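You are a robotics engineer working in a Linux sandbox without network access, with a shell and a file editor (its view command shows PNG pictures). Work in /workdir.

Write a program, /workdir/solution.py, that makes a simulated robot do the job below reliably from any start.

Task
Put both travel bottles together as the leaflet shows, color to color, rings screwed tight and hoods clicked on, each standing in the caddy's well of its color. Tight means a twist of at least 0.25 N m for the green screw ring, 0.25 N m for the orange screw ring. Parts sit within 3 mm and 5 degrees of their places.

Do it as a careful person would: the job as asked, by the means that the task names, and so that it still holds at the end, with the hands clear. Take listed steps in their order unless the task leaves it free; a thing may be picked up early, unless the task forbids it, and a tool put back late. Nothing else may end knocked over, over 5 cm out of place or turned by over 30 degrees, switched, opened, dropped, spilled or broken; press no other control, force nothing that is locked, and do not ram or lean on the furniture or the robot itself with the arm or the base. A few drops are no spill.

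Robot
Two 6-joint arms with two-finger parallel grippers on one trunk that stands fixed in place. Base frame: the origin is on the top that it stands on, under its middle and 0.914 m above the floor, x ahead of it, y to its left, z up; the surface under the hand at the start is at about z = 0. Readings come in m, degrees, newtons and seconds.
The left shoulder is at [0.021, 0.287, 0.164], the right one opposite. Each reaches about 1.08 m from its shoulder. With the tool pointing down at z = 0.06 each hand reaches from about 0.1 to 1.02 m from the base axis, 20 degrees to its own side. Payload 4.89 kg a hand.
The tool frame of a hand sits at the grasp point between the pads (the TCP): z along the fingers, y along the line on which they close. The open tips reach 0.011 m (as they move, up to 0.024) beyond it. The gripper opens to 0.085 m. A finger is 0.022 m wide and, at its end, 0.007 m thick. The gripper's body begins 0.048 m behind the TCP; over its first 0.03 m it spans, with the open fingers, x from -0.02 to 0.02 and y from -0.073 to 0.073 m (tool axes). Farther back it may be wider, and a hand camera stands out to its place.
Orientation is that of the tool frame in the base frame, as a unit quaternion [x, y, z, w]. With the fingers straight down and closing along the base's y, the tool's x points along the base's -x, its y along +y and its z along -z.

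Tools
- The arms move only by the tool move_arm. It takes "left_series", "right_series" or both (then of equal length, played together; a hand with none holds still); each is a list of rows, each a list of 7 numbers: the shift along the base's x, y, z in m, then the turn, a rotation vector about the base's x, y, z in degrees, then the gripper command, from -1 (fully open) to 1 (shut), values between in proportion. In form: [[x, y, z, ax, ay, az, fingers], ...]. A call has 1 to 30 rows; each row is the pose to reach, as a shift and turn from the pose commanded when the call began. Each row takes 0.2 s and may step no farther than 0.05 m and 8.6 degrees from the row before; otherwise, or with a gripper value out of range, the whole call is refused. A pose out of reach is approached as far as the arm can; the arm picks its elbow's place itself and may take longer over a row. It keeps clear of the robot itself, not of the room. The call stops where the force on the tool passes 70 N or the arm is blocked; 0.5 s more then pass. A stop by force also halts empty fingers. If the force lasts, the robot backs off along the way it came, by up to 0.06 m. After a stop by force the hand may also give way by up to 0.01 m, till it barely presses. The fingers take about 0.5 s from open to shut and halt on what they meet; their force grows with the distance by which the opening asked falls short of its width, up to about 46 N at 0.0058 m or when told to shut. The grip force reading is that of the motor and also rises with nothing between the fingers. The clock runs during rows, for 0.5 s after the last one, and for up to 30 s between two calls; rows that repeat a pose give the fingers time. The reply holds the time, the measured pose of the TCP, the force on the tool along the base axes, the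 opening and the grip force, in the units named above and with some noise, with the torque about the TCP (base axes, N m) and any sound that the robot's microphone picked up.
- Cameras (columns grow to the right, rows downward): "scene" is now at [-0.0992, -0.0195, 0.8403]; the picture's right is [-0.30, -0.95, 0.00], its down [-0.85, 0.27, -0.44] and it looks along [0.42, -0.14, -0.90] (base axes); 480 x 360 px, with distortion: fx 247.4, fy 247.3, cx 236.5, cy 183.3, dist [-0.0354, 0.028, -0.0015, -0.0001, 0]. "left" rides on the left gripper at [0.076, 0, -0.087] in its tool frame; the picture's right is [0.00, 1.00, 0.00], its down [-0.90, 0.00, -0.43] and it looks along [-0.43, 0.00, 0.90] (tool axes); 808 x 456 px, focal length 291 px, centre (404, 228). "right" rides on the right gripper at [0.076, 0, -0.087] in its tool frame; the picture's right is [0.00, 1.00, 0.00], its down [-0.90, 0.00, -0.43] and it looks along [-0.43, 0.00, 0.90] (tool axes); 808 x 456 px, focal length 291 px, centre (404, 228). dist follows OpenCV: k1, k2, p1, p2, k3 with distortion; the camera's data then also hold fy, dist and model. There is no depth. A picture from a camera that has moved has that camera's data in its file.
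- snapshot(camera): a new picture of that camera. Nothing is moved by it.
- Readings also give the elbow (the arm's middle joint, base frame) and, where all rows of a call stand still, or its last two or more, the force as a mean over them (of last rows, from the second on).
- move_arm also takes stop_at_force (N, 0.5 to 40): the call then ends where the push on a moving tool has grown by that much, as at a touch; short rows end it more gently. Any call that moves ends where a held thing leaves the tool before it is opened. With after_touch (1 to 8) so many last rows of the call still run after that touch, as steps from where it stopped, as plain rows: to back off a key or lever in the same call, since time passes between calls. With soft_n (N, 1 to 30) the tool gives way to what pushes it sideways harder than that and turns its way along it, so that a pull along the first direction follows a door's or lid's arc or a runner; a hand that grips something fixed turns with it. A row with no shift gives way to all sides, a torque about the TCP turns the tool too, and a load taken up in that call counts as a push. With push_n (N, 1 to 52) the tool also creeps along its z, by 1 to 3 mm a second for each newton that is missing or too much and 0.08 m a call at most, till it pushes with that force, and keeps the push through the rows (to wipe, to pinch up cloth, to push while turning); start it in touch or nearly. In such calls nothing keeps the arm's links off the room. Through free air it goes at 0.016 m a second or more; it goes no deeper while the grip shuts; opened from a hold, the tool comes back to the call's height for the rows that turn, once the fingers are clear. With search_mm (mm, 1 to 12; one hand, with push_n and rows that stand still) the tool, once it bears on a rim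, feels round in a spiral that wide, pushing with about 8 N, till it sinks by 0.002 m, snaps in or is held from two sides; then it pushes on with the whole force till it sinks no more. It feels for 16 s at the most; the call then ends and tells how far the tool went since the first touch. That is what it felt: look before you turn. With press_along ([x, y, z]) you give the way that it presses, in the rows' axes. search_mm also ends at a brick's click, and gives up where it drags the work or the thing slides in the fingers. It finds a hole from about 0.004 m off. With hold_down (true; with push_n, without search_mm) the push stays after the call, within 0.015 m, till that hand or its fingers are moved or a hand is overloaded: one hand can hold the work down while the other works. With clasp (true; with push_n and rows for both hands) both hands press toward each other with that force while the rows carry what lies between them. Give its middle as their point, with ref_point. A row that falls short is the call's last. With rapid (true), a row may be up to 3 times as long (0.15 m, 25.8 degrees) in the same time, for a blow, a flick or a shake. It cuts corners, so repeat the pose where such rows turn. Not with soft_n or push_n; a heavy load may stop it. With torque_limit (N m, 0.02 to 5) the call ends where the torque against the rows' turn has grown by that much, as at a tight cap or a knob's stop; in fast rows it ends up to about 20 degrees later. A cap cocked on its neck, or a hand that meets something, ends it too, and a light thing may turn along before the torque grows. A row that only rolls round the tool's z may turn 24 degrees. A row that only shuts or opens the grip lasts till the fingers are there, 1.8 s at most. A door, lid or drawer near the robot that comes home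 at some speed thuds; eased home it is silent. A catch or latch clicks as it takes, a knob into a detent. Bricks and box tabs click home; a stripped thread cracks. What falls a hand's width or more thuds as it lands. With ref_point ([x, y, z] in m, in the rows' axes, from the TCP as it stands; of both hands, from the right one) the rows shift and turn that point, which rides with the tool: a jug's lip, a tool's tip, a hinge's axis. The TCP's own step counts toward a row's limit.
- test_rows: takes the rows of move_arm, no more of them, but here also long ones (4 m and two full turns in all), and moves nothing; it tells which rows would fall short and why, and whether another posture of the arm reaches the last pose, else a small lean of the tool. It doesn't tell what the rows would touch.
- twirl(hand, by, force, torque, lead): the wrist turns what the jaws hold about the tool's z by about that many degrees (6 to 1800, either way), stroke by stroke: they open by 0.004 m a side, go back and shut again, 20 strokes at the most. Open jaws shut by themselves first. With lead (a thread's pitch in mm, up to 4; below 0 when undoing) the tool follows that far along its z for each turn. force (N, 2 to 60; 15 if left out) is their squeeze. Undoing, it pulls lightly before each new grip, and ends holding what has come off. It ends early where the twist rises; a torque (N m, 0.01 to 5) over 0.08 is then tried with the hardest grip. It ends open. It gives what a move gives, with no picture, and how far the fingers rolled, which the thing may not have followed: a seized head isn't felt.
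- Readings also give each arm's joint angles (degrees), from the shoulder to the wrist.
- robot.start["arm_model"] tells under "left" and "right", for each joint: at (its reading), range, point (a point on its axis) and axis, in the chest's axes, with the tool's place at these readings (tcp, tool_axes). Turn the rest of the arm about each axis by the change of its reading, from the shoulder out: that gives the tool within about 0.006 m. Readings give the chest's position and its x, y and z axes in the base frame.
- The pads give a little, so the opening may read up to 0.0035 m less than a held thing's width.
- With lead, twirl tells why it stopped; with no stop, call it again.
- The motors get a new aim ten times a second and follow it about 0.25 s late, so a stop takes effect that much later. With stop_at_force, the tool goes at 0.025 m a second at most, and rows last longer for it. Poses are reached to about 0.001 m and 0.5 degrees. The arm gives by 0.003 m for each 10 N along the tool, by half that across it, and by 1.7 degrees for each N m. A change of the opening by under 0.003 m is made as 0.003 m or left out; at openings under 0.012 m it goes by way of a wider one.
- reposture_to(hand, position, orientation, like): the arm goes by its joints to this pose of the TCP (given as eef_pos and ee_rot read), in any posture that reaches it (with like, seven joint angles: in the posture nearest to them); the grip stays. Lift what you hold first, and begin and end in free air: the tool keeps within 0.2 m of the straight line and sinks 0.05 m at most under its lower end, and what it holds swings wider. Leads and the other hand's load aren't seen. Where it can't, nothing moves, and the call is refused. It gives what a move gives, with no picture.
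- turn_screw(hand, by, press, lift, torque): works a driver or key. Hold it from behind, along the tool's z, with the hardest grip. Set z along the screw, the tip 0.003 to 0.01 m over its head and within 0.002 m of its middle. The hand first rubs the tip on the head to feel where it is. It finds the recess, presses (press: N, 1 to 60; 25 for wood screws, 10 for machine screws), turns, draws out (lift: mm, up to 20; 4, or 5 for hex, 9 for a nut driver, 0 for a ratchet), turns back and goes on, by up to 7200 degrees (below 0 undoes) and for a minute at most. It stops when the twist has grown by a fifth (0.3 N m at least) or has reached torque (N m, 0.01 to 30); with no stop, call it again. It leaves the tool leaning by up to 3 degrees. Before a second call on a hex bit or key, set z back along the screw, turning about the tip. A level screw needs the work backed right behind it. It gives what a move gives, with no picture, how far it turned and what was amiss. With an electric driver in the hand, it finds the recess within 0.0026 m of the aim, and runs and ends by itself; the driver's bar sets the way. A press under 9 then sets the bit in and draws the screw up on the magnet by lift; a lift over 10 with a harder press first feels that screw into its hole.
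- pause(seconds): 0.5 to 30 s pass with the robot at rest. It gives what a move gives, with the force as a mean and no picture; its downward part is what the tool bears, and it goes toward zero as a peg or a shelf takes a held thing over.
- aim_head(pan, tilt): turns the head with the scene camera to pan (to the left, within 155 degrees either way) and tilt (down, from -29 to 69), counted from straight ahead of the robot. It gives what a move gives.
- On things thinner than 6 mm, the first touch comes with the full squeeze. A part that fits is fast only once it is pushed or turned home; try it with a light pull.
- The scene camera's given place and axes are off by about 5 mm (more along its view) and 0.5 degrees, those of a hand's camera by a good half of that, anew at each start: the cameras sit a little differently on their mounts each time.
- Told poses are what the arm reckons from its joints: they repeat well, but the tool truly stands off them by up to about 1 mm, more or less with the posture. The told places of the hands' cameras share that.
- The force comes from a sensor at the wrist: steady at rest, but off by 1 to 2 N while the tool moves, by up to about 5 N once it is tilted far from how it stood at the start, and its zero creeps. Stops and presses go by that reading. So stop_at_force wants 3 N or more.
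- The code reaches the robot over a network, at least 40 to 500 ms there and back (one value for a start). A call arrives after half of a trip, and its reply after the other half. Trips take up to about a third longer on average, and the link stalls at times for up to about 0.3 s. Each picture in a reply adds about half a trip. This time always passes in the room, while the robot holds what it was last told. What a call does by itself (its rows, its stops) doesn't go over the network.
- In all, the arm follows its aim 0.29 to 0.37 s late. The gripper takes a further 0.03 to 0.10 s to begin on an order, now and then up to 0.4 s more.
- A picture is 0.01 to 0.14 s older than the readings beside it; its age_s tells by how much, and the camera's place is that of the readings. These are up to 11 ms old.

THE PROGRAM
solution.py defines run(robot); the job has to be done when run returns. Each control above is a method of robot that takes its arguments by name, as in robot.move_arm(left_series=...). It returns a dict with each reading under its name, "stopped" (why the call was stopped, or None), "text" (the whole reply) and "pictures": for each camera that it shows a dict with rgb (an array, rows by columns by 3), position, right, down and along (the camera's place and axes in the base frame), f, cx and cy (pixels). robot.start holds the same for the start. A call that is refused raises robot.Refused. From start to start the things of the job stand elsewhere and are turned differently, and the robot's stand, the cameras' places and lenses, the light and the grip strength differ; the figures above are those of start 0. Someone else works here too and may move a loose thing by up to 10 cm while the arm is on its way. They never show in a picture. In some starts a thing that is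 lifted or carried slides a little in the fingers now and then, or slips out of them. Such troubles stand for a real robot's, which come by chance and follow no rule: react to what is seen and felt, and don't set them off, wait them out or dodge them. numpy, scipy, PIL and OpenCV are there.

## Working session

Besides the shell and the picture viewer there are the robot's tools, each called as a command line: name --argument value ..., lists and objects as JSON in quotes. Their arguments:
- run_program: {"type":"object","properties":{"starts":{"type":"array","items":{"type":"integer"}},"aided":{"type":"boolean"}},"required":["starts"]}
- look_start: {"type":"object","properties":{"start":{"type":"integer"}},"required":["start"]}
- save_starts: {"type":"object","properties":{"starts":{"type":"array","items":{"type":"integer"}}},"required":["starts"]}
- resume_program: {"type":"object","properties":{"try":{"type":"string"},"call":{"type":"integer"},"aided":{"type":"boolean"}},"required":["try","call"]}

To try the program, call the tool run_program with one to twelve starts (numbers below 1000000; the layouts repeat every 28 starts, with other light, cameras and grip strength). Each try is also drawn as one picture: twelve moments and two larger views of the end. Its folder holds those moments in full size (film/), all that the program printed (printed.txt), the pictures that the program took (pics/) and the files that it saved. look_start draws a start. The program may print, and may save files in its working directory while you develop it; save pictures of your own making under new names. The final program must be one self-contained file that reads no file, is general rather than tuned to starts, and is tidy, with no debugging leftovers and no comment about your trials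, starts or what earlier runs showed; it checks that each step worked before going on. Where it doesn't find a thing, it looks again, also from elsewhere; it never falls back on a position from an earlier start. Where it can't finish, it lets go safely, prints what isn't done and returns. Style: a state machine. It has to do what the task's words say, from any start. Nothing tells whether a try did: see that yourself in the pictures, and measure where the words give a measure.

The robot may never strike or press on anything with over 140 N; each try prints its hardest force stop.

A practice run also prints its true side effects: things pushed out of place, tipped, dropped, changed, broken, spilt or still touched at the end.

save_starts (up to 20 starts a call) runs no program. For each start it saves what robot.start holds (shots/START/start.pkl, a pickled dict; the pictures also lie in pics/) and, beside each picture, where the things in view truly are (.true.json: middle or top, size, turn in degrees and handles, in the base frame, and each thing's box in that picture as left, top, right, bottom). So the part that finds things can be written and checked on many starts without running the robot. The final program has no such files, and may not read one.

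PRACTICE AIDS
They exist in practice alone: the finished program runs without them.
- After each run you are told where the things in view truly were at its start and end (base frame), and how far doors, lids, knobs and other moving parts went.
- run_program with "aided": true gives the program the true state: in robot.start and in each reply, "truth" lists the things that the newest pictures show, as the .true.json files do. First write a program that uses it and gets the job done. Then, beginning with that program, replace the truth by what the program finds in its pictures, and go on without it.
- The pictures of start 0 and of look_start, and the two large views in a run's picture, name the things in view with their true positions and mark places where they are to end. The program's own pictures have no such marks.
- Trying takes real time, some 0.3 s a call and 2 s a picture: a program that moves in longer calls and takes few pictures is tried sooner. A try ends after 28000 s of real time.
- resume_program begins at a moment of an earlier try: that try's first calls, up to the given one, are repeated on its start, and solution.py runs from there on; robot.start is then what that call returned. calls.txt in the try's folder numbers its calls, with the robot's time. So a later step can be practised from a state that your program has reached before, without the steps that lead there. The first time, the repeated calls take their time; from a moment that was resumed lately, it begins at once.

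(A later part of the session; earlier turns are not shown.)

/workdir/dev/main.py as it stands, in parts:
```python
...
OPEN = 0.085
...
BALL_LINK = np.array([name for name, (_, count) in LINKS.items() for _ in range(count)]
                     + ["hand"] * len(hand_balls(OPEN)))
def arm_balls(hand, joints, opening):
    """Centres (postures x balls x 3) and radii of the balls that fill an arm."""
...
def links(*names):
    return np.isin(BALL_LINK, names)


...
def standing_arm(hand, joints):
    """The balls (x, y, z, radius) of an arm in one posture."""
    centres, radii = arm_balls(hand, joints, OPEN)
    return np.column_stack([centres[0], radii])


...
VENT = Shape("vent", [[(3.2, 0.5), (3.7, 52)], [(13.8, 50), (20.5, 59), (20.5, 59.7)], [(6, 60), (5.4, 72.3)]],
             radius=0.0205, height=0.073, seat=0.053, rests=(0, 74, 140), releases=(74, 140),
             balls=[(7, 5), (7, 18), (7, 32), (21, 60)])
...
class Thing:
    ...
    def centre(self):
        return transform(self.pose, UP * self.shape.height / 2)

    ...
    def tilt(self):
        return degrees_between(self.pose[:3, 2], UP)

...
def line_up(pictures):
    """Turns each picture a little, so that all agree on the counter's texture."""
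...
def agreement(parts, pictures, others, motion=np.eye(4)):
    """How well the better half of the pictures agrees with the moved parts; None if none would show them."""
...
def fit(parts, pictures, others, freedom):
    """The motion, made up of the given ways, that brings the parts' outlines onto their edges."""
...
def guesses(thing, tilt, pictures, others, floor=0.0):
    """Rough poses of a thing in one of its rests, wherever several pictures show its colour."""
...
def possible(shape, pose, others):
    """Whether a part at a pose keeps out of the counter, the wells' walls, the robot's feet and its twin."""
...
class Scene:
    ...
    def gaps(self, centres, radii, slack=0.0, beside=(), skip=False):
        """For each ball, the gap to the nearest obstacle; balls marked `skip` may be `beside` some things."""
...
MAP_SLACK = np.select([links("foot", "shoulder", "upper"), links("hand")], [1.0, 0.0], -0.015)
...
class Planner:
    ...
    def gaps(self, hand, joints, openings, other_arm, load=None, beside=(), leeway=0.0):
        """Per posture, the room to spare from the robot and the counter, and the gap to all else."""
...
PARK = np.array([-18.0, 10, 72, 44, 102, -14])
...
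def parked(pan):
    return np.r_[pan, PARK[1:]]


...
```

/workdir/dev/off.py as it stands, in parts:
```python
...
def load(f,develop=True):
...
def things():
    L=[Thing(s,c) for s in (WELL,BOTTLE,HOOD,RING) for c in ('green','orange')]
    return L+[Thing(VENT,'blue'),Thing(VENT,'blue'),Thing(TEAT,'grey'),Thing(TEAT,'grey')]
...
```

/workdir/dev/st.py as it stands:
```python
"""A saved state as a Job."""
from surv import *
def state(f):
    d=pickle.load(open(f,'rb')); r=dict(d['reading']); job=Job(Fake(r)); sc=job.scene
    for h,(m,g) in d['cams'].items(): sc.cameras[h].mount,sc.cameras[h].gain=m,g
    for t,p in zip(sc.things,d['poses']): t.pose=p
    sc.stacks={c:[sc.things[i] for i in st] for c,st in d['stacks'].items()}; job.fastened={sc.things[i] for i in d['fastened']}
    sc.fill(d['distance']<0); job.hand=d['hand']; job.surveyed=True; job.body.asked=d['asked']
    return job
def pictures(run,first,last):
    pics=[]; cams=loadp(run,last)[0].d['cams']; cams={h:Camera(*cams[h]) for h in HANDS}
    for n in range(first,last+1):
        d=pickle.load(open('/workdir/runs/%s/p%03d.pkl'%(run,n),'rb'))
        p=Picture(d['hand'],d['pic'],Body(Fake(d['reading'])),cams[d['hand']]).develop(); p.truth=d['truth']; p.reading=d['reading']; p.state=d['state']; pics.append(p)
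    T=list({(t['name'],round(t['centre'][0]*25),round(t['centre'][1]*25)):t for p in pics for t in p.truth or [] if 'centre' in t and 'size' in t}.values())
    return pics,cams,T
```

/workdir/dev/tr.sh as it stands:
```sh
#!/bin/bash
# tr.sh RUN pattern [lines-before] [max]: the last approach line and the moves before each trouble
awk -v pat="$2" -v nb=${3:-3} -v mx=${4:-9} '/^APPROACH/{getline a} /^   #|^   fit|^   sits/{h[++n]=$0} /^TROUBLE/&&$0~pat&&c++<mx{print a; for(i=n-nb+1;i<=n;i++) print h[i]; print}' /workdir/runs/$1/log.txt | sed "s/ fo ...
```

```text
truly, at the start (base frame, m): bottle caddy middle [0.336, -0.043, 0.019], turned -93.0 degrees; green travel bottle middle [0.444, 0.044, 0.053], turned 76.0 degrees; bottle vent middle [0.321, -0.206, 0.036], turned -46.0 degrees; bottle teat middle [0.4, -0.34, 0.02], turned -87.0 degrees; orange travel bottle middle [0.288, 0.098, 0.053], turned -91.0 degrees; bottle vent middle [0.479, -0.088, 0.036], turned 161.0 degrees; bottle teat middle [0.265, 0.175, 0.02], turned 59.0 degrees; green screw ring middle [0.433, -0.431, 0.01], turned 66.0 degrees; green bottle hood middle [0.023, -0.267, 0.028], turned -29.0 degrees; orange screw ring middle [0.146, 0.225, 0.01], turned -2.0 degrees; orange bottle hood middle [0.131, -0.041, 0.028], turned -18.0 degrees; stretch wrap roll middle [0.75, -0.3, 0.075], turned 90.0 degrees; packing tape roll middle [0.78, -0.42, 0.024], turned 90.0 degrees; label printer plug middle [0.68, -0.11, 0.068], turned 90.0 degrees; drying stand middle [0.43, -0.225, 0.034], turned -90.0 degrees; label roll cover middle [0.878, -0.13, 0.111], turned to -0.0 degrees (shut 0.0, open 100.0)
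truly, at the end (base frame, m): bottle caddy middle [0.334, -0.046, 0.019], turned -92.0 degrees; green travel bottle middle [0.344, 0.07, 0.027], turned 76.0 degrees; bottle vent middle [0.321, -0.206, 0.036], turned -46.0 degrees; bottle teat middle [0.4, -0.34, 0.02], turned -87.0 degrees; orange travel bottle middle [0.332, -0.096, 0.059], turned 49.0 degrees; bottle vent middle [0.479, -0.088, 0.036], turned 161.0 degrees; bottle teat middle [0.265, 0.175, 0.02], turned 59.0 degrees; green screw ring middle [0.433, -0.431, 0.01], turned 66.0 degrees; green bottle hood middle [0.023, -0.267, 0.028], turned -29.0 degrees; orange screw ring middle [0.146, 0.225, 0.01], turned -2.0 degrees; orange bottle hood middle [0.125, -0.04, 0.028], turned -16.0 degrees; bottle leaflet middle [0.419, 0.374, 0.133], turned -90.0 degrees; sealed water bottle middle [0.65, 0.59, 0.101], turned 90.0 degrees; pothos cutting middle [0.496, -0.736, 0.115], turned 90.0 degrees; card terminal plug middle [0.68, 0.35, 0.068], turned 90.0 degrees; drying stand middle [0.43, -0.225, 0.034], turned -90.0 degrees
truly, parts that move: label roll cover turns from 0 (shut) to 100 (open) degrees: -0 at the start, -0 to -0 on the way, -0 at the end; serving drawer slides from 0 (shut) to 430 (open) mm: 0 at the start, 0 to 0 on the way, 0 at the end; wrap top drawer slides from 0 (shut) to 430 (open) mm: 0 at the start, 0 to 0 on the way, 0 at the end; wrap second drawer slides from 0 (shut) to 430 (open) mm: 0 at the start, 0 to 0 on the way, 0 at the end; scan button slides from 0 (shut) to 2 (open) mm: -0 at the start, -0 to -0 on the way, -0 at the end; label text dial turns from -60 (shut) to 60 (open) degrees: -60 at the start, -60 to -60 on the way, -60 at the end
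Setback: the right arm was stopped on its way: dev drop.
Setback: the right arm was stopped on its way: dev drop.
Setback: the orange bottle stopped 5 mm short of its place.
Setback: the orange bottle is not where it was.
Setback: the orange bottle does not sit in its place.
Setback: I find no clear grasp for a bottle.
Setback: I find no clear grasp for a bottle.
Setback: I cannot find the green bottle.
Not done for the green bottle: put in the bottle, put in the vent, put in the teat, put in the ring, put in the hood.
Not done for the orange bottle: put in the vent, put in the teat, put in the ring, put in the hood.

start 72: the program ran to its end; ended at 1126 s after 587 calls; force stops 0; side effects: none; picture: runs/031_start72/film.png
truly, at the start (base frame, m): bottle caddy middle [0.333, 0.085, 0.019], turned -84.0 degrees; green travel bottle middle [0.33, -0.175, 0.053], turned -138.0 degrees; bottle vent middle [0.479, -0.279, 0.036], turned 105.0 degrees; bottle teat middle [0.229, 0.132, 0.02], turned -45.0 degrees; orange travel bottle middle [0.214, 0.335, 0.053], turned 23.0 degrees; bottle vent middle [0.491, 0.156, 0.036], turned 65.0 degrees; bottle teat middle [0.31, 0.261, 0.02], turned 129.0 degrees; green screw ring middle [0.143, -0.212, 0.01], turned -17.0 degrees; green bottle hood middle [0.313, -0.293, 0.028], turned -64.0 degrees; orange screw ring middle [0.311, 0.448, 0.01], turned 47.0 degrees; orange bottle hood middle [0.154, -0.115, 0.028], turned -132.0 degrees; bottle leaflet middle [0.484, 0.471, 0.133], turned -90.0 degrees; drying stand middle [0.43, -0.125, 0.034], turned -90.0 degrees; stretch wrap roll middle [0.75, -0.2, 0.075], turned 90.0 degrees; scanner cradle cord middle [0.738, 0.223, 0.011]; packing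 tape roll middle [0.78, -0.32, 0.024], turned 90.0 degrees
truly, at the end (base frame, m): bottle caddy middle [0.429, 0.107, 0.019], turned -86.0 degrees; green travel bottle middle [0.426, 0.156, 0.059], turned -92.0 degrees; bottle vent middle [0.433, 0.057, 0.089], turned 136.0 degrees; orange travel bottle middle [0.433, 0.057, 0.059], turned -15.0 degrees; green bottle hood middle [0.426, 0.156, 0.131], turned -91.0 degrees; orange screw ring middle [0.433, 0.057, 0.108], turned -1.0 degrees; orange bottle hood middle [0.433, 0.057, 0.131], turned -91.0 degrees; bottle leaflet middle [0.484, 0.471, 0.133], turned -90.0 degrees; pothos cutting middle [0.496, -0.636, 0.115], turned 90.0 degrees; glass plant bowl middle [0.495, -0.65, 0.063], turned 90.0 degrees; sealed water bottle middle [0.65, 0.69, 0.101], turned 90.0 degrees
truly, parts that move: label roll cover turns from 0 (shut) to 100 (open) degrees: -0 at the start, -0 to -0 on the way, -0 at the end; scan button slides from 0 (shut) to 2 (open) mm: -0 at the start, -0 to -0 on the way, -0 at the end; wrap top drawer slides from 0 (shut) to 430 (open) mm: 0 at the start, 0 to 0 on the way, 0 at the end; serving drawer slides from 0 (shut) to 430 (open) mm: 0 at the start, 0 to 0 on the way, 0 at the end; wrap second drawer slides from 0 (shut) to 430 (open) mm: 0 at the start, 0 to 0 on the way, 0 at the end
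Setback: the left arm was stopped on its way: dev drop.
Setback: the green well is not where it was.
Setback: the left hand was stopped on its way out: dev drop.
Setback: the left arm was stopped on its way: dev drop.
Setback: the hand met something on its way behind the orange ring.
Setback: the hand met something on its way behind the orange ring.
Setback: I find no clear grasp for a ring.
Setback: the right arm was stopped on its way: dev drop.
Both bottles are put together and stand in their wells.

start 73: the program ran to its end; ended at 960 s after 466 calls; force stops 0; side effects: none; picture: runs/031_start73/film.png
truly, at the start (base frame, m): bottle caddy middle [0.333, 0.085, 0.019], turned -86.0 degrees; green travel bottle middle [0.316, -0.289, 0.053], turned 171.0 degrees; bottle vent middle [0.25, -0.087, 0.036], turned -156.0 degrees; bottle teat middle [0.499, 0.053, 0.02], turned -58.0 degrees; orange travel bottle middle [0.2, 0.361, 0.053], turned -102.0 degrees; bottle vent middle [0.323, -0.125, 0.036], turned 55.0 degrees; bottle teat middle [0.327, 0.231, 0.02], turned -26.0 degrees; green screw ring middle [0.41, -0.288, 0.01], turned 76.0 degrees; green bottle hood middle [0.124, 0.066, 0.028], turned 150.0 degrees; orange bottle hood middle [0.148, -0.076, 0.028], turned -113.0 degrees; label printer plug middle [0.68, -0.01, 0.068], turned 90.0 degrees; card terminal plug middle [0.68, 0.45, 0.068], turned 90.0 degrees; bottle leaflet middle [0.5, 0.44, 0.133], turned -90.0 degrees; drying stand middle [0.43, -0.125, 0.034], turned -90.0 degrees; sealed water bottle middle [0.65, 0.69, 0.101], turned 90.0 degrees; label printer cord middle [0.752, -0.018, 0.011]
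truly, at the end (base frame, m): bottle caddy middle [0.333, 0.085, 0.019], turned -86.0 degrees; green travel bottle middle [0.331, 0.135, 0.059], turned -144.0 degrees; orange travel bottle middle [0.337, 0.035, 0.059], turned -147.0 degrees; bottle vent middle [0.337, 0.035, 0.089], turned 61.0 degrees; green bottle hood middle [0.331, 0.135, 0.131], turned -179.0 degrees; orange screw ring middle [0.337, 0.035, 0.108], turned 76.0 degrees; orange bottle hood middle [0.337, 0.035, 0.131], turned -82.0 degrees; bottle leaflet middle [0.5, 0.44, 0.133], turned -90.0 degrees; pothos cutting middle [0.496, -0.636, 0.115], turned 90.0 degrees; glass plant bowl middle [0.495, -0.65, 0.063], turned 90.0 degrees; sealed water bottle middle [0.65, 0.69, 0.101], turned 90.0 degrees
truly, parts that move: label roll cover turns from 0 (shut) to 100 (open) degrees: -0 at the start, -0 to -0 on the way, -0 at the end; wrap top drawer slides from 0 (shut) to 430 (open) mm: 0 at the start, 0 to 0 on the way, 0 at the end; serving drawer slides from 0 (shut) to 430 (open) mm: 0 at the start, 0 to 0 on the way, 0 at the end; wrap second drawer slides from 0 (shut) to 430 (open) mm: 0 at the start, 0 to 0 on the way, 0 at the end
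Setback: the left arm was stopped on its way: dev drop.
Setback: the hand met something on its way behind the orange ring.
Setback: the hand met something on its way behind the orange ring.
Both bottles are put together and stand in their wells.

start 74: the program ran to its end; ended at 1241 s after 597 calls; force stops 0; side effects: none; picture: runs/031_start74/film.png
truly, at the start (base frame, m): bottle caddy middle [0.344, 0.014, 0.019], turned -56.0 degrees; green travel bottle middle [0.323, -0.238, 0.053], turned -14.0 degrees; bottle vent middle [0.536, -0.206, 0.036], turned -35.0 degrees; bottle teat middle [0.241, -0.264, 0.02], turned 50.0 degrees; orange travel bottle middle [0.277, 0.248, 0.053], turned 128.0 degrees; bottle vent middle [0.49, 0.039, 0.036], turned 175.0 degrees; bottle teat middle [0.257, 0.165, 0.02], turned 126.0 degrees; green screw ring middle [0.153, -0.008, 0.01], turned -67.0 degrees; orange screw ring middle [0.198, 0.359, 0.01], turned 8.0 degrees; orange bottle hood middle [0.096, -0.182, 0.028], turned -59.0 degrees; stretch wrap roll middle [0.75, -0.25, 0.075], turned 90.0 degrees; drying stand middle [0.43, -0.175, 0.034], turned -90.0 degrees; packing tape roll middle [0.78, -0.37, 0.024], turned 90.0 degrees; bottle leaflet middle [0.47, 0.358, 0.133], turned -93.0 degrees; scanner cradle cord middle [0.738, 0.173, 0.011]; label printer cord middle [0.752, -0.067, 0.011]
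truly, at the end (base frame, m): bottle caddy middle [0.344, 0.014, 0.019], turned -56.0 degrees; green travel bottle middle [0.599, -0.674, 0.027], turned 55.0 degrees; bottle vent middle [0.536, -0.206, 0.036], turned -35.0 degrees; bottle teat middle [0.225, -0.257, 0.02], turned 39.0 degrees; orange travel bottle middle [0.372, -0.027, 0.059], turned 97.0 degrees; bottle vent middle [0.316, 0.057, 0.042], turned -176.0 degrees; bottle teat middle [0.257, 0.165, 0.02], turned 126.0 degrees; green screw ring middle [0.153, -0.008, 0.01], turned -67.0 degrees; green bottle hood middle [0.129, -0.287, 0.028], turned -150.0 degrees; orange screw ring middle [0.198, 0.359, 0.01], turned 8.0 degrees; orange bottle hood middle [0.096, -0.182, 0.028], turned -59.0 degrees; bottle leaflet middle [0.47, 0.358, 0.133], turned -93.0 degrees; pothos cutting middle [0.497, -0.687, 0.115], turned 89.0 degrees; card terminal plug middle [0.68, 0.4, 0.068], turned 90.0 degrees; sealed water bottle middle [0.65, 0.64, 0.101], turned 90.0 degrees; glass plant bowl middle [0.495, -0.702, 0.063], turned 89.0 degrees
truly, parts that move: label roll cover turns from 0 (shut) to 100 (open) degrees: -0 at the start, -0 to -0 on the way, -0 at the end; wrap top drawer slides from 0 (shut) to 430 (open) mm: 0 at the start, 0 to 0 on the way, 0 at the end; label text dial turns from -60 (shut) to 60 (open) degrees: -60 at the start, -60 to -60 on the way, -60 at the end; serving drawer slides from 0 (shut) to 430 (open) mm: 0 at the start, 0 to 0 on the way, 0 at the end; scan button slides from 0 (shut) to 2 (open) mm: -0 at the start, -0 to -0 on the way, -0 at the end
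Setback: the left arm was stopped on its way: dev drop.
Setback: the hand met something on its way behind the green bottle.
Setback: I find no clear grasp for a bottle.
Setback: I find no clear grasp for a bottle.
Setback: the hand met something on its way behind the green bottle.
Setback: I find no clear grasp for a bottle.
Setback: the blue vent does not sit in its place.
Setback: I find no clear grasp for a vent.
Setback: the fingers did not get a good grip on the blue vent.
Setback: I cannot find the blue vent.
Setback: I cannot find the blue vent.
Setback: I cannot find the blue vent.
Setback: I cannot find the blue vent.
Setback: I cannot find the blue vent.
Not done for the green bottle: put in the vent, put in the teat, put in the ring, put in the hood.
Not done for the orange bottle: put in the vent, put in the teat, put in the ring, put in the hood.

start 75: the program ran to its end; ended at 130 s after 48 calls; force stops 0; side effects: none; picture: runs/031_start75/film.png
truly, at the start (base frame, m): bottle caddy middle [0.378, 0.065, 0.019], turned 46.0 degrees; green travel bottle middle [0.261, -0.099, 0.053], turned -116.0 degrees; bottle vent middle [0.12, -0.281, 0.036], turned 33.0 degrees; bottle teat middle [0.119, -0.034, 0.02], turned -29.0 degrees; orange travel bottle middle [0.281, 0.234, 0.053], turned 122.0 degrees; bottle vent middle [0.453, -0.211, 0.016], turned 11.0 degrees; bottle teat middle [0.043, 0.24, 0.02], turned 143.0 degrees; green screw ring middle [0.23, -0.204, 0.01], turned -16.0 degrees; green bottle hood middle [0.176, 0.083, 0.028], turned -156.0 degrees; orange screw ring middle [0.17, 0.263, 0.01], turned 13.0 degrees; orange bottle hood middle [0.395, -0.289, 0.028], turned 158.0 degrees; card terminal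 plug middle [0.68, 0.45, 0.068], turned 90.0 degrees; scanner cradle plug middle [0.68, 0.23, 0.068], turned 90.0 degrees; scanner cradle cord middle [0.738, 0.223, 0.011]; drying stand middle [0.415, -0.128, 0.034], turned -87.0 degrees; label printer plug middle [0.68, -0.01, 0.068], turned 90.0 degrees
truly, at the end (base frame, m): bottle caddy middle [0.378, 0.065, 0.019], turned 46.0 degrees; green travel bottle middle [0.261, -0.099, 0.053], turned -116.0 degrees; bottle vent middle [0.12, -0.281, 0.036], turned 33.0 degrees; bottle teat middle [0.119, -0.034, 0.02], turned -29.0 degrees; orange travel bottle middle [0.281, 0.234, 0.053], turned 122.0 degrees; bottle vent middle [0.453, -0.211, 0.016], turned 11.0 degrees; bottle teat middle [0.043, 0.24, 0.02], turned 143.0 degrees; green screw ring middle [0.23, -0.204, 0.01], turned -16.0 degrees; green bottle hood middle [0.176, 0.083, 0.028], turned -156.0 degrees; orange screw ring middle [0.17, 0.263, 0.01], turned 13.0 degrees; orange bottle hood middle [0.395, -0.289, 0.028], turned 158.0 degrees; bottle leaflet middle [0.471, 0.472, 0.133], turned -85.0 degrees; card terminal plug middle [0.68, 0.45, 0.068], turned 90.0 degrees; sealed water bottle middle [0.65, 0.69, 0.101], turned 90.0 degrees; chocolate cookie middle [0.318, -0.682, 0.011], turned 90.0 degrees; paper plate middle [0.31, -0.675, 0.01], turned 90.0 degrees
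truly, parts that move: label roll cover turns from 0 (shut) to 100 (open) degrees: -0 at the start, -0 to -0 on the way, -0 at the end
Setback: there is no clear way for the right arm.
Setback: the right hand cannot get a view of the counter.
Setback: the right hand cannot get a view of the counter.
Setback: the right hand cannot get a view of the counter.
Setback: the right hand cannot get a view of the counter.
Setback: the right hand cannot get a view of the counter.
Setback: the right hand cannot get a view of the counter.
Setback: the right hand cannot get a view of the counter.
Setback: the right hand cannot get a view of the counter.
Setback: the right hand cannot get a view of the counter.
Setback: the right hand cannot get a view of the counter.
Setback: the right hand cannot get a view of the counter.
Setback: the right hand cannot get a view of the counter.
Not done for the green bottle: put in the bottle, put in the vent, put in the teat, put in the ring, put in the hood.
Not done for the orange bottle: put in the bottle, put in the vent, put in the teat, put in the ring, put in the hood.
```

```bash
cd /workdir && head -60 runs/031_start75/log.txt | cut -c1-150; for s in 65 66 70 72 73 74; do grep -B1 -h "TROUBLE the hand met something on its way behind" runs/031_start$s/log.txt | grep -v "^TROUBLE\|^--" | sed "s/ stopped in row.*//; s/{'stop_at_force': 6.0}//" | cut -c1-130; done
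```

```text
SURVEY #0 real 1
   #3 t3 l n3 [0.0 0.0 122.2]  -> 701.3 347.8 379.9 F -0.3 0.2 -0.3 Tz -0.01 w 85.3 g 0 q6 -6
   #4 t5 r n3 [0.0 0.1 101.0]  -> 540.2 -149.5 379.5 F 0.1 0.1 0.2 Tz -0.02 w 85.3 g 0 q6 15
   #5 t8 l n6 [-240.0 26.9 9.0]  -> 460.7 374.3 389.3 F -0.5 1.1 -0.2 Tz 0.07 w 85.3 g 0 q6 -14
   #7 t11 r n7 [-121.5 -85.5 9.1]  -> 419.6 -234.8 389.6 F 0.8 0.2 0.6 Tz 0.10 w 85.3 g 0 q6 -14
   #9 t14 r n6 [42.5 -227.5 -0.1]  -> 461.0 -462.2 389.5 F -0.1 -0.5 0.6 Tz 0.06 w 85.3 g 0 q6 -14
   #10 t16 l n2 [0.5 88.0 -0.1]  -> 461.6 463.2 389.4 F -0.7 1.2 -0.4 Tz 0.11 w 85.3 g 0 q6 -14
   #12 t19 l n9 [160.0 -312.7 -22.6]  -> 621.1 149.4 366.0 F -0.3 1.4 -0.5 Tz 0.09 w 85.3 g 0 q6 10
   #14 t23 l n9 [-320.6 -173.8 -11.3]  -> 301.1 -23.6 355.2 F -0.2 1.2 -0.2 Tz 0.06 w 85.3 g 0 q6 17
   #16 t27 l n10 [29.1 212.5 -16.3]  -> 330.0 189.0 339.3 F 0.2 0.0 0.8 Tz 0.00 w 85.3 g 0 q6 -54
   #18 t31 l n12 [-67.2 -38.7 30.5]  -> 263.0 150.0 369.0 F 0.2 -0.1 -0.6 Tz -0.02 w 85.3 g 0 q6 32
   #20 t35 l n10 [111.2 188.5 -27.3]  -> 374.3 338.7 342.0 F 0.1 0.4 -0.8 Tz 0.01 w 85.3 g 0 q6 46
   #22 t39 l n10 [87.5 124.0 47.0]  -> 461.5 462.1 388.4 F -0.9 1.3 -0.3 Tz 0.09 w 85.3 g 0 q6 -14
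   #24 t42 r n9 [160.1 312.4 -22.6]  -> 621.7 -149.6 366.0 F -0.1 -0.3 0.0 Tz 0.08 w 85.3 g 0 q6 10
   #26 t46 r n9 [-320.7 173.9 -11.3]  -> 300.5 23.7 355.6 F 0.7 -0.7 0.5 Tz 0.05 w 85.3 g 0 q6 17
   #28 t50 r n10 [29.2 -212.5 -16.4]  -> 329.8 -188.3 338.9 F 1.6 1.6 1.1 Tz -0.05 w 85.3 g 0 q6 -54
   #30 t54 r n12 [-67.2 38.5 30.6]  -> 262.9 -150.2 369.4 F 0.3 0.1 -0.6 Tz -0.02 w 85.3 g 0 q6 31
   #32 t58 r n10 [111.2 -188.4 -27.4]  -> 374.1 -338.7 341.9 F -0.1 -0.6 -0.4 Tz -0.02 w 85.3 g 0 q6 45
   sits green bottle False 
   sits orange bottle False 
   search blue vent  0.80 678.3 763.0 31.1 tilt 140
   #34 t85 r n18 [-15.8 -0.1 -7.1]  -> 358.3 -338.5 334.7 F 0.3 -0.2 0.1 Tz -0.05 w 85.3 g 0 q6 -96
   #35 t87 r n5 [-54.0 -168.8 70.2]  -> 304.1 -507.7 405.0 F 0.0 0.0 -0.1 Tz -0.03 w 85.3 g 0 q6 -120
   #36 t89 r n3 [18.9 -69.1 -38.8]  -> 323.5 -576.6 366.3 F 0.5 0.5 -0.1 Tz 0.02 w 85.3 g 0 q6 -123
   #38 t98 r n18 [-145.4 -229.7 22.7]  -> 177.6 -806.4 388.9 F 0.2 -0.9 -0.1 Tz -0.04 w 85.3 g 0 q6 -14
   #39 t101 l n5 [20.0 197.6 -14.4]  -> 481.7 660.2 374.5 F -0.8 1.4 -0.5 Tz 0.10 w 85.3 g 0 q6 -28
   #41 t105 l n11 [-158.5 -83.5 -8.2]  -> 323.8 576.7 366.0 F -0.2 0.4 -0.2 Tz -0.02 w 85.3 g 0 q6 -123
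   #43 t109 l n11 [355.0 -259.9 6.3]  -> 678.7 316.4 372.6 F 0.2 -0.1 -0.8 Tz 0.00 w 85.3 g 0 q6 -148
   #45 t112 l n6 [12.8 -251.8 -11.8]  -> 691.1 64.7 360.9 F 0.1 0.5 -0.8 Tz -0.02 w 85.3 g 0 q6 -155
CHOOSE #46 real 214
APPROACH #46 real 215
   green bottle 261.2 -98.8 52.5 tilt 0 right lean 0 tries 2  park -18.0 cost 0.5
   #47 t128 l n22 [-208.0 384.3 22.3]  -> 483.0 449.0 383.4 F -0.4 0.9 -0.8 Tz 0.06 w 85.3 g 0 q6 -23
   #48 t130 l n2 [-21.5 13.4 5.9]  -> 461.3 462.8 389.5 F -0.3 1.2 -0.8 Tz 0.10 w 85.3 g 0 q6 -14
TROUBLE there is no clear way for the right arm
RECOVER #48 real 235
GLANCE #48 real 235
SEARCH #48 real 235
TROUBLE the right hand cannot get a view of the counter
RECOVER #48 real 251
GLANCE #48 real 251
SEARCH #48 real 251
TROUBLE the right hand cannot get a view of the counter
RECOVER #48 real 272
GLANCE #48 real 272
SEARCH #48 real 272
TROUBLE the right hand cannot get a view of the counter
RECOVER #48 real 289
GLANCE #48 real 289
SEARCH #48 real 289
TROUBLE the right hand cannot get a view of the counter
RECOVER #48 real 303
GLANCE #48 real 303
SEARCH #48 real 303
TROUBLE the right hand cannot get a view of the counter
RECOVER #48 real 324
GLANCE #48 real 324
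SEARCH #48 real 324
TROUBLE the right hand cannot get a view of the counter
RECOVER #48 real 340
   #116 t252 l n25 [-0.1 0.1 -120.0]  -> 330.7 102.1 31.7 F 0.2 -0.3 0.3 Tz 0.02 w 4.0 g 0 q6 20
   #324 t755 r n24 [70.4 59.0 -77.2]  -> 683.5 -252.5 33.7 F -1.3 1.3 -3.8 Tz -0.34 w 3.2 g 0 q6 -38
   #416 t957 l n25 [-25.4 -43.9 -109.0]  -> 211.5 -206.2 50.7 F 0.6 0.7 0.4 Tz -0.01 w 2.5 g 0 q6 -62
   #565 t1292 r n24 [58.9 70.6 -77.0]  -> 668.3 -248.7 55.1 F -1.3 1.9 -2.4 Tz -0.24 w 3.5 g 0 q6 -51
   #583 t1335 r n25 [0.1 0.1 -120.0]  -> 689.4 -247.0 32.7 F -0.2 -1.3 -4.7 Tz -0.27 w 2.5 g 0 q6 -37
   #653 t1492 r n24 [59.0 70.4 -77.2]  -> 663.1 -250.0 54.8 F -1.9 2.0 -2.4 Tz -0.28 w 3.2 g 0 q6 -51
   #695 t1586 r n25 [70.4 59.1 -77.2]  -> 654.2 -248.0 59.8 F -2.2 2.5 -2.8 Tz -0.33 w 2.5 g 0 q6 -38
   #731 t1661 r n25 [31.4 86.4 -77.2]  -> 642.1 -235.1 45.4 F -0.7 1.0 -3.7 Tz -0.18 w 2.5 g 0 q6 -80
   #798 t1821 r n25 [-0.1 -0.1 -120.3]  -> 691.2 -236.3 37.2 F -0.7 2.8 -3.0 Tz -0.29 w 2.0 g 0 q6 -36
   #342 t591 l n24 [-38.8 -32.6 -108.7]  -> 124.6 23.3 44.1 F -1.7 -0.3 -1.6 Tz 0.00 w 3.8 g 0 q6 -96
   #340 t660 l n24 [-70.3 59.1 -77.0]  -> 189.0 359.4 31.9 F -1.0 2.4 2.7 Tz 0.10 w 3.6 g 0 q6 159
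   #503 t1011 l n24 [0.1 -0.0 -120.0]  -> 363.8 82.8 36.1 F -0.6 -0.1 -0.1 Tz 0.00 w 2.0 g 0 q6 41
   #308 t552 l n25 [-0.0 -0.0 -120.1]  -> 356.1 467.9 36.8 F -0.2 -0.5 1.6 Tz 0.00 w 2.7 g 0 q6 -36
   #356 t646 l n24 [0.0 0.1 -120.0]  -> 356.3 467.8 36.6 F -0.2 0.6 1.2 Tz -0.01 w 2.1 g 0 q6 -56
   #246 t494 l n24 [-0.1 0.0 -119.9]  -> 183.6 126.3 36.9 F -0.5 -0.6 1.8 Tz -0.01 w 2.4 g 0 q6 42
   #294 t600 l n25 [0.0 0.1 -120.1]  -> 182.7 125.4 42.0 F -0.2 -0.7 0.1 Tz 0.00 w 3.6 g 0 q6 62
   #93 t179 r n25 [0.0 -91.9 -77.2]  -> 545.0 -545.5 72.1 F -0.3 -1.3 -0.5 Tz 0.08 w 3.0 g 0 q6 76
   #234 t482 r n25 [-0.1 -92.0 -77.2]  -> 607.8 -551.8 70.9 F 0.0 -1.2 -0.2 Tz 0.02 w 3.4 g 0 q6 77
```

View /workdir/runs/031_start75/film/11_130s.png

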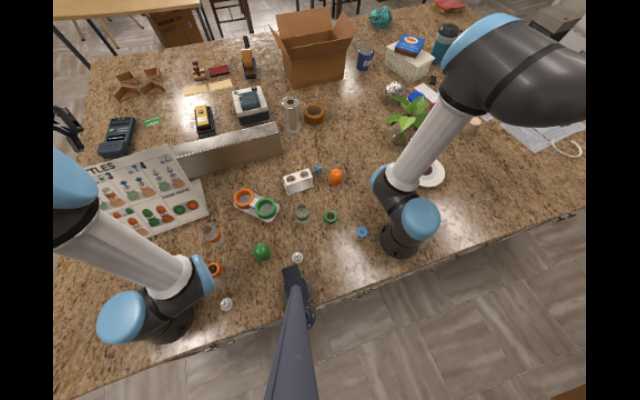

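```bash
cd /workdir && export OMP_NUM_THREADS=1; python3 - <<'E'
import sys; sys.path.insert(0,'/workdir/dev')
from st import *
job=state('/workdir/runs/031_start75/s046.pkl'); sc=job.scene
for t in sc.things: print(t,None if t.pose is None else (t.centre.round(3),t.tilt.round()))
for pan in range(-85,10,8):
    q=parked(pan)[None]; c,r=arm_balls('right',q,OPEN); m=~links('foot')
    g=sc.gaps(c,r,MAP_SLACK)[0]; k=np.argmin(np.where(m,g,9))
    print(pan,job.planner.gaps('right',q,[OPEN],standing_arm('left',PARK)),BALL_LINK[k],c[0,k].round(3),g[k].round(3))
E
```

```text
green well (array([0.342, 0.029, 0.019]), np.float64(0.0))
orange well (array([0.412, 0.101, 0.019]), np.float64(0.0))
green bottle (array([ 0.261, -0.099,  0.052]), np.float64(0.0))
orange bottle (array([0.281, 0.235, 0.052]), np.float64(0.0))
green hood (array([0.176, 0.083, 0.028]), np.float64(0.0))
orange hood (array([ 0.394, -0.289,  0.028]), np.float64(0.0))
green ring (array([ 0.23 , -0.203,  0.01 ]), np.float64(0.0))
orange ring (array([0.169, 0.263, 0.01 ]), np.float64(0.0))
blue vent (array([ 0.12 , -0.28 ,  0.036]), np.float64(0.0))
blue vent (array([ 0.121, -0.28 ,  0.082]), np.float64(177.0))
grey teat (array([ 0.119, -0.034,  0.02 ]), np.float64(0.0))
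grey teat (array([0.043, 0.24 , 0.02 ]), np.float64(0.0))
-85 (array([0.04]), array([0.0864])) shoulder [ 0.128 -0.414  0.164] 0.063
-77 (array([0.04]), array([0.0699])) shoulder [ 0.155 -0.398  0.164] 0.052
-69 (array([0.04]), array([0.0532])) shoulder [ 0.151 -0.385  0.164] 0.04
-61 (array([0.04]), array([0.0368])) shoulder [ 0.172 -0.358  0.164] 0.026
-53 (array([0.04]), array([0.0177])) shoulder [ 0.162 -0.343  0.164] 0.011
-45 (array([0.04]), array([-0.0071])) shoulder [ 0.151 -0.329  0.164] -0.001
-37 (array([0.04]), array([-0.0272])) shoulder [ 0.155 -0.294  0.164] -0.011
-29 (array([0.04]), array([-0.0328])) shoulder [ 0.122 -0.308  0.164] -0.014
-21 (array([0.04]), array([-0.0343])) shoulder [ 0.106 -0.301  0.164] -0.015
-13 (array([0.04]), array([-0.0329])) shoulder [ 0.096 -0.266  0.164] -0.014
-5 (array([0.04]), array([-0.016])) shoulder [ 0.074 -0.263  0.164] -0.005
3 (array([0.04]), array([0.0086])) shoulder [ 0.053 -0.292  0.164] 0.007
```

```bash
cd /workdir && export OMP_NUM_THREADS=1; head -12 runs/028_start47/log.txt | grep -v "^   #" | cut -c1-120; grep -m3 -A1 "blue vent" runs/028_start47/log.txt | cut -c1-120; cat tmp/t64.py; python3 tmp/t64.py 031_start75 0.453,-0.211,0.016 1 21
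```

```text
SURVEY #0 real 0
   blue vent 119.9 -281.6 36.5 tilt 0 right lean 30 tries 2  park -18.0 cost 2.2
   #329 t748 r n8 [-223.0 -266.7 -5.0]  -> 119.4 -236.3 158.0 F 1.9 1.2 0.2 Tz -0.11 w 36.4 g 0 q6 147
--
   fit  blue vent dof 2 score 0.92 moved 0.4 1.3 0.0 foot 0.4 1.3 0.0 tilt 0.0 ERR 0.3 0.6 0.5 tilt 0 yaw 33.0
GRASP #330 real 1083
--
   fit  blue vent dof 2 score 0.90 moved -0.0 0.6 0.0 foot -0.0 0.6 0.0 tilt 0.0 ERR 0.3 1.3 0.5 tilt 0 yaw 33.0
   #334 t755 r n1 [0.1 0.5 -0.1] {'stop_at_force': 6.0} -> 119.9 -274.0 89.1 F 0.7 0.2 0.1 Tz -0.02 w 36.4 g 0 q6 142
import sys; sys.path.insert(0,'/workdir/dev')
from st import *
run=sys.argv[1]; x=np.array(list(map(float,sys.argv[2].split(',')))); ims=[]
for n in range(int(sys.argv[3]),int(sys.argv[4])+1):
    p,sc=loadp(run,n); px,d=p.project(x)
    if d>0.1 and 30<px[0]<778 and 20<px[1]<436:
        k=d/0.45*3; M=np.array([[k,0,170-k*px[0]],[0,k,140-k*px[1]]])
        im=cv2.warpAffine(np.clip(p.rgb*1.2,0,255).astype(np.uint8),M,(340,280),flags=cv2.INTER_CUBIC); cv2.putText(im,'%d %s'%(n,p.pose[:3,3].round(2)),(30,18),0,0.45,(255,255,0),1); ims.append(im)
mont(ims[:15],5,1,out='/workdir/tmp/m.png')
```

View /workdir/tmp/m.png

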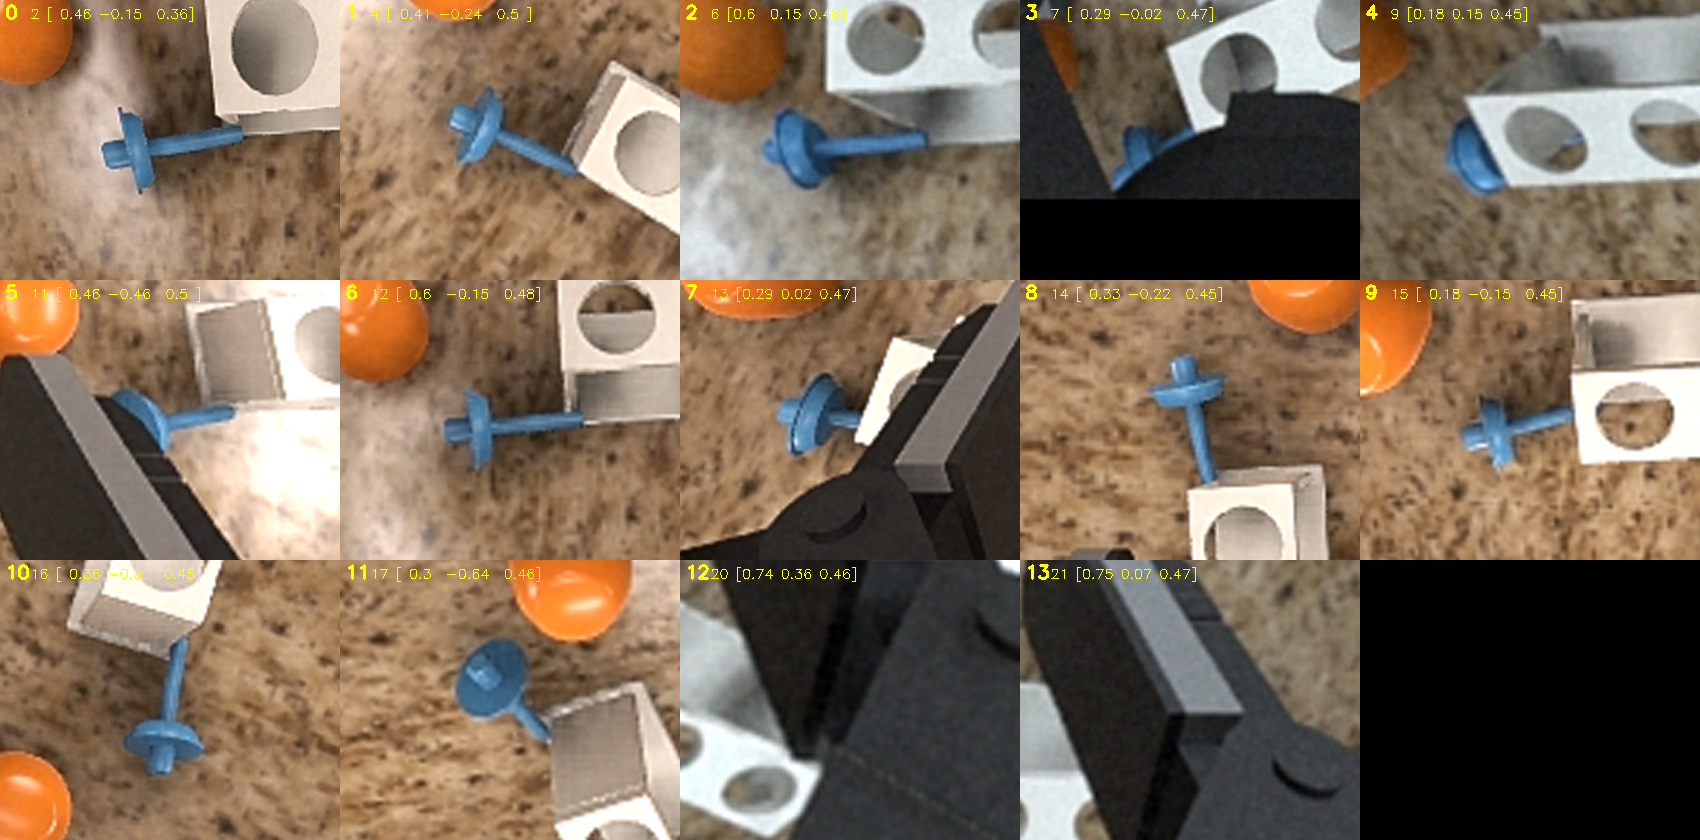

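```bash
cd /workdir && export OMP_NUM_THREADS=1; cat > tmp/t75.py <<'E'
import sys; sys.path.insert(0,'/workdir/dev')
from st import *
pics,cams,T=pictures('031_start75',1,17); pics=pics[:16]
cams2=pickle.load(open('/workdir/runs/031_start75/s046.pkl','rb'))['cams']
job=state('/workdir/runs/031_start75/s046.pkl'); sc=job.scene
line_up(pics)
th=sc.things[9]; others=[t for t in sc.things[:9]]
def rate(pose): return agreement([Thing(VENT,'blue',pose)],pics,others) or 0
for tilt in VENT.rests:
    G=list(guesses(th,tilt,pics,others)); R=sorted(((rate(p),k) for k,p in enumerate(G)),reverse=True)
    print(tilt,len(G))
    for r,k in R[:7]:
        p=G[k]; s='%.2f %s'%(r,Thing(VENT,'',p).centre.round(3))
        for fr in (on_counter,rocking):
            p=fit([Thing(VENT,'blue',p)],pics,others,fr(p))@p; s+=' -> %.2f'%rate(p)
        print('  ',s,Thing(VENT,'',p).centre.round(3),Thing(VENT,'',p).tilt.round(),possible(VENT,p,others))
E
python3 tmp/t75.py
```

```text
0 3
   0.61 [0.665 0.73  0.036] -> 0.67 -> 0.66 [0.666 0.721 0.036] 0.0 True
   0.36 [ 0.444 -0.222  0.036] -> 0.39 -> 0.39 [ 0.444 -0.227  0.036] 0.0 True
   0.30 [ 0.459 -0.212  0.036] -> 0.28 -> 0.26 [ 0.454 -0.207  0.037] 0.0 True
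74 24
   0.74 [0.67  0.787 0.014] -> 0.79 -> 0.79 [0.668 0.788 0.014] 74.0 True
   0.71 [0.663 0.785 0.014] -> 0.79 -> 0.79 [0.668 0.788 0.014] 74.0 True
   0.67 [0.677 0.785 0.014] -> 0.80 -> 0.81 [0.683 0.787 0.014] 74.0 True
   0.63 [0.663 0.762 0.014] -> 0.63 -> 0.62 [0.668 0.75  0.014] 74.0 True
   0.58 [0.682 0.78  0.014] -> 0.64 -> 0.64 [0.684 0.779 0.014] 74.0 True
   0.56 [ 0.454 -0.205  0.014] -> 0.92 -> 0.95 [ 0.452 -0.21   0.015] 77.0 True
   0.56 [0.658 0.767 0.014] -> 0.54 -> 0.52 [0.665 0.774 0.014] 74.0 True
140 24
   0.79 [0.665 0.762 0.031] -> 0.80 -> 0.80 [0.665 0.763 0.031] 140.0 True
   0.72 [0.669 0.761 0.031] -> 0.80 -> 0.80 [0.67  0.763 0.031] 140.0 True
   0.71 [0.662 0.765 0.031] -> 0.80 -> 0.80 [0.665 0.763 0.031] 140.0 True
   0.67 [0.674 0.762 0.031] -> 0.81 -> 0.82 [0.678 0.763 0.031] 140.0 True
   0.64 [0.66  0.77  0.031] -> 0.77 -> 0.80 [0.665 0.763 0.031] 140.0 True
   0.59 [0.677 0.765 0.031] -> 0.81 -> 0.82 [0.678 0.763 0.031] 140.0 True
   0.55 [0.678 0.77  0.031] -> 0.61 -> 0.76 [0.681 0.765 0.031] 140.0 True
```

```bash
cd /workdir && export OMP_NUM_THREADS=1; echo == 74; grep -v "^   #\|^   pic\|^RECOVER\|^GLANCE\|^SEARCH" runs/031_start74/log.txt | cut -c1-130 | sed 's/ foot [-0-9. ]*tilt/ tilt/' | grep -n -B8 -A3 -m1 "sits green bottle True"; echo == 71;  grep -v "^   #\|^   pic\|^RECOVER\|^GLANCE\|^SEARCH\|^   fit\|^CHOOSE\|^GRASP\|^CARRY" runs/031_start71/log.txt | cut -c1-110 | tail -62; echo == 69; grep "search grey\|DROP" runs/031_start69/log.txt | cut -c1-100 | sed -n '1,9p;$p'
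```

```text
== 74
57-NUDGE #228 real 669
58-   green bottle 589.9 -581.0 27.2 tilt 90 right tool 50 shift -49.0 84.9 0.0 cost 3.3
59-TROUBLE the hand met something on its way behind the green bottle
60-CHOOSE #249 real 725
61-TROUBLE I find no clear grasp for a bottle
62-CHOOSE #261 real 765
63-NUDGE #261 real 769
64-   green bottle 591.0 -593.6 27.2 tilt 90 right tool 50 shift -49.0 84.9 0.0 cost 6.1
65:   sits green bottle True 
66-CHOOSE #312 real 902
67-APPROACH #312 real 906
68-   blue vent 491.2 39.2 36.5 tilt 0 right lean 0 tries 2  park -18.0 cost 0.4
== 71
DROP orange bottle 326.5 -26.5 163.5
TROUBLE the right arm was stopped on its way: dev drop
   search orange bottle  0.27 158.7 192.3 52.5 tilt 0
   sits orange bottle False 
   search orange bottle  0.93 183.3 -14.5 27.5 tilt 90
NUDGE #149 real 459
   orange bottle 183.2 -14.2 27.5 tilt 90 right tool 0 shift 36.0 -62.4 0.0 cost -1.8
   sits orange bottle False 
   search orange bottle  0.95 190.8 -21.1 27.0 tilt 89
APPROACH #169 real 544
   orange bottle 190.8 -21.1 27.0 tilt 89 right lean 150 tries 0 flipped park -85.0 cost 8.2
SET_DOWN #183 real 595
   sits orange bottle False 
   search orange bottle  0.90 260.6 -390.1 26.6 tilt 91
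APPROACH #197 real 656
   orange bottle 260.6 -390.1 26.6 tilt 91 right lean 105 tries 0  park -18.0 cost 5.5
SET_DOWN #209 real 703
   sits orange bottle False 
   search orange bottle  0.96 458.1 4.5 27.7 tilt 89
APPROACH #256 real 822
   orange bottle 458.3 4.6 27.7 tilt 89 right lean 75 tries 2  park -18.0 cost 9.4
SEAT #269 real 861
TROUBLE the orange bottle stopped 5 mm short of its place
SET_DOWN #278 real 889
   sits orange bottle False 
   search orange bottle  0.88 259.4 -390.2 52.5 tilt 0
APPROACH #293 real 928
   orange bottle 259.4 -390.2 52.5 tilt 0 right lean 15 tries 2  park -18.0 cost 1.3
TROUBLE the orange bottle is not where it was
   search orange bottle  0.44 203.1 -323.2 52.5 tilt 0
   sits orange bottle False 
   search orange bottle  0.92 201.0 -323.8 52.5 tilt 0
APPROACH #333 real 1033
   orange bottle 201.4 -323.8 52.5 tilt 0 right lean 15 tries 2  park -18.0 cost 1.3
SEAT #346 real 1068
VERIFY #352 real 1082
   sits orange bottle False 
TROUBLE the orange bottle does not sit in its place
   search orange bottle  0.00 
   sits orange bottle True 
TROUBLE I find no clear grasp for a bottle
TROUBLE I find no clear grasp for a bottle
   search grey teat  0.00 
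   search grey teat  0.88 399.7 -341.7 20.0 tilt 0
NUDGE #445 real 1330
   green bottle 406.0 140.7 27.5 tilt 90 right tool 25 shift -90.2 -32.8 0.0 cost 3.8
   sits green bottle False 
   search green bottle  0.38 428.0 -426.1 27.3 tilt 90
   sits green bottle False 
   search green bottle  0.43 367.9 346.3 27.8 tilt 90
   sits green bottle False 
   search green bottle H 0.62 337.7 56.8 35.5 tilt 77
   sits green bottle False 
   search green bottle  0.41 366.3 352.7 28.2 tilt 89
   sits green bottle False 
   search green bottle H 0.57 336.5 54.3 39.9 tilt 81
   sits green bottle False 
   search green bottle  0.40 365.6 248.7 27.8 tilt 90
   sits green bottle False 
   search green bottle H 0.45 42.1 -263.4 62.6 tilt 91
TROUBLE I cannot find the green bottle
FINISH #494 real 1491
== 69
DROP blue vent 305.5 1.7 166.2
DROP grey teat 418.7 117.4 224.3
   search grey teat  0.00 
   search grey teat  0.00 
   search grey teat H 0.01 419.3 116.9 132.7 tilt 10
   search grey teat  0.00 
   search grey teat H 0.01 419.0 117.4 132.6 tilt 9
   search grey teat  0.00 
   search grey teat H 0.03 420.1 116.7 132.3 tilt 11
   search grey teat H 0.64 31.3 -9.2 20.0 tilt 0
```

```bash
cd /workdir && export OMP_NUM_THREADS=1; ls runs/031_start69/p*.pkl | wc -l; ls runs/031_start71/p*.pkl | wc -l; N=$(ls runs/031_start69/p*.pkl | wc -l); python3 tmp/t64.py 031_start69 0.416,0.192,0.022 $((N-14)) $N; cp tmp/m.png tmp/m1.png;  N=$(ls runs/031_start71/p*.pkl | wc -l); python3 tmp/t64.py 031_start71 0.344,0.07,0.027 $((N-19)) $((N-8)); python3 -c "
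import cv2,numpy as np
a=cv2.imread('/workdir/tmp/m1.png')[:560];b=cv2.imread('/workdir/tmp/m.png')[:560]
cv2.imwrite('/workdir/tmp/m.png',cv2.resize(np.vstack([a,b]),None,fx=0.85,fy=0.85,interpolation=cv2.INTER_AREA))"; dev/tr.sh 031_start71 "does not sit" 12 1
```

```text
267
199
   orange bottle 201.4 -323.8 52.5 tilt 0 right lean 15 tries 2  park -18.0 cost 1.3
   fit  orange bottle dof 4 score 0.94 moved -0.8 -2.7 6.6 tilt 1.6 ERR 0.7 0.1 -1.9 tilt 2
   fit  orange bottle dof 4 score 0.33 moved -0.6 -2.1 0.0 tilt 0.0 ERR 1.0 0.7 -16.4 tilt 2
   fit  orange bottle dof 4 score 0.12 moved -0.3 -1.8 -0.0 tilt 0.4 ERR 1.3 1.0 -24.4 tilt 2
   fit  orange well dof 2 score 0.76 moved 0.5 1.1 0.0 tilt 0.0 ERR 0.1 0.5 0.0 tilt 0
   #348 t698 r n1 [1.3 2.7 -0.0]  -> 333.4 -89.6 162.7 F -1.3 0.9 0.7 w 54.9 g 22 q6 139
   #349 t701 r n15 [0.0 -0.0 -74.0] S -> 333.6 -89.7 88.8 F -1.2 -0.1 1.2 w 54.9 g 21 q6 139
   #350 t702 r n3 [-0.0 0.0 -6.0] S -> 333.7 -89.6 83.5 F -1.3 0.5 2.4 w 54.9 g 22 q6 139
   #351 t704 r n2 [0.0 0.0 0.0]  -> 333.6 -89.6 83.4 F -1.0 -0.4 1.6 w 71.1 g 0 q6 139
   #352 t706 r n6 [-0.0 -0.0 79.7]  -> 333.3 -89.3 162.8 F -1.3 0.6 0.5 w 71.1 g 0 q6 139
   fit  orange well dof 2 score 0.80 moved -1.2 -6.2 0.0 tilt 0.0 ERR -1.1 -5.7 0.0 tilt 0
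   fit  orange bottle dof 2 score 0.91 moved 1.2 7.3 0.0 tilt 0.0 ERR 0.5 0.7 -0.5 tilt 0
   sits orange bottle False 
TROUBLE the orange bottle does not sit in its place
```

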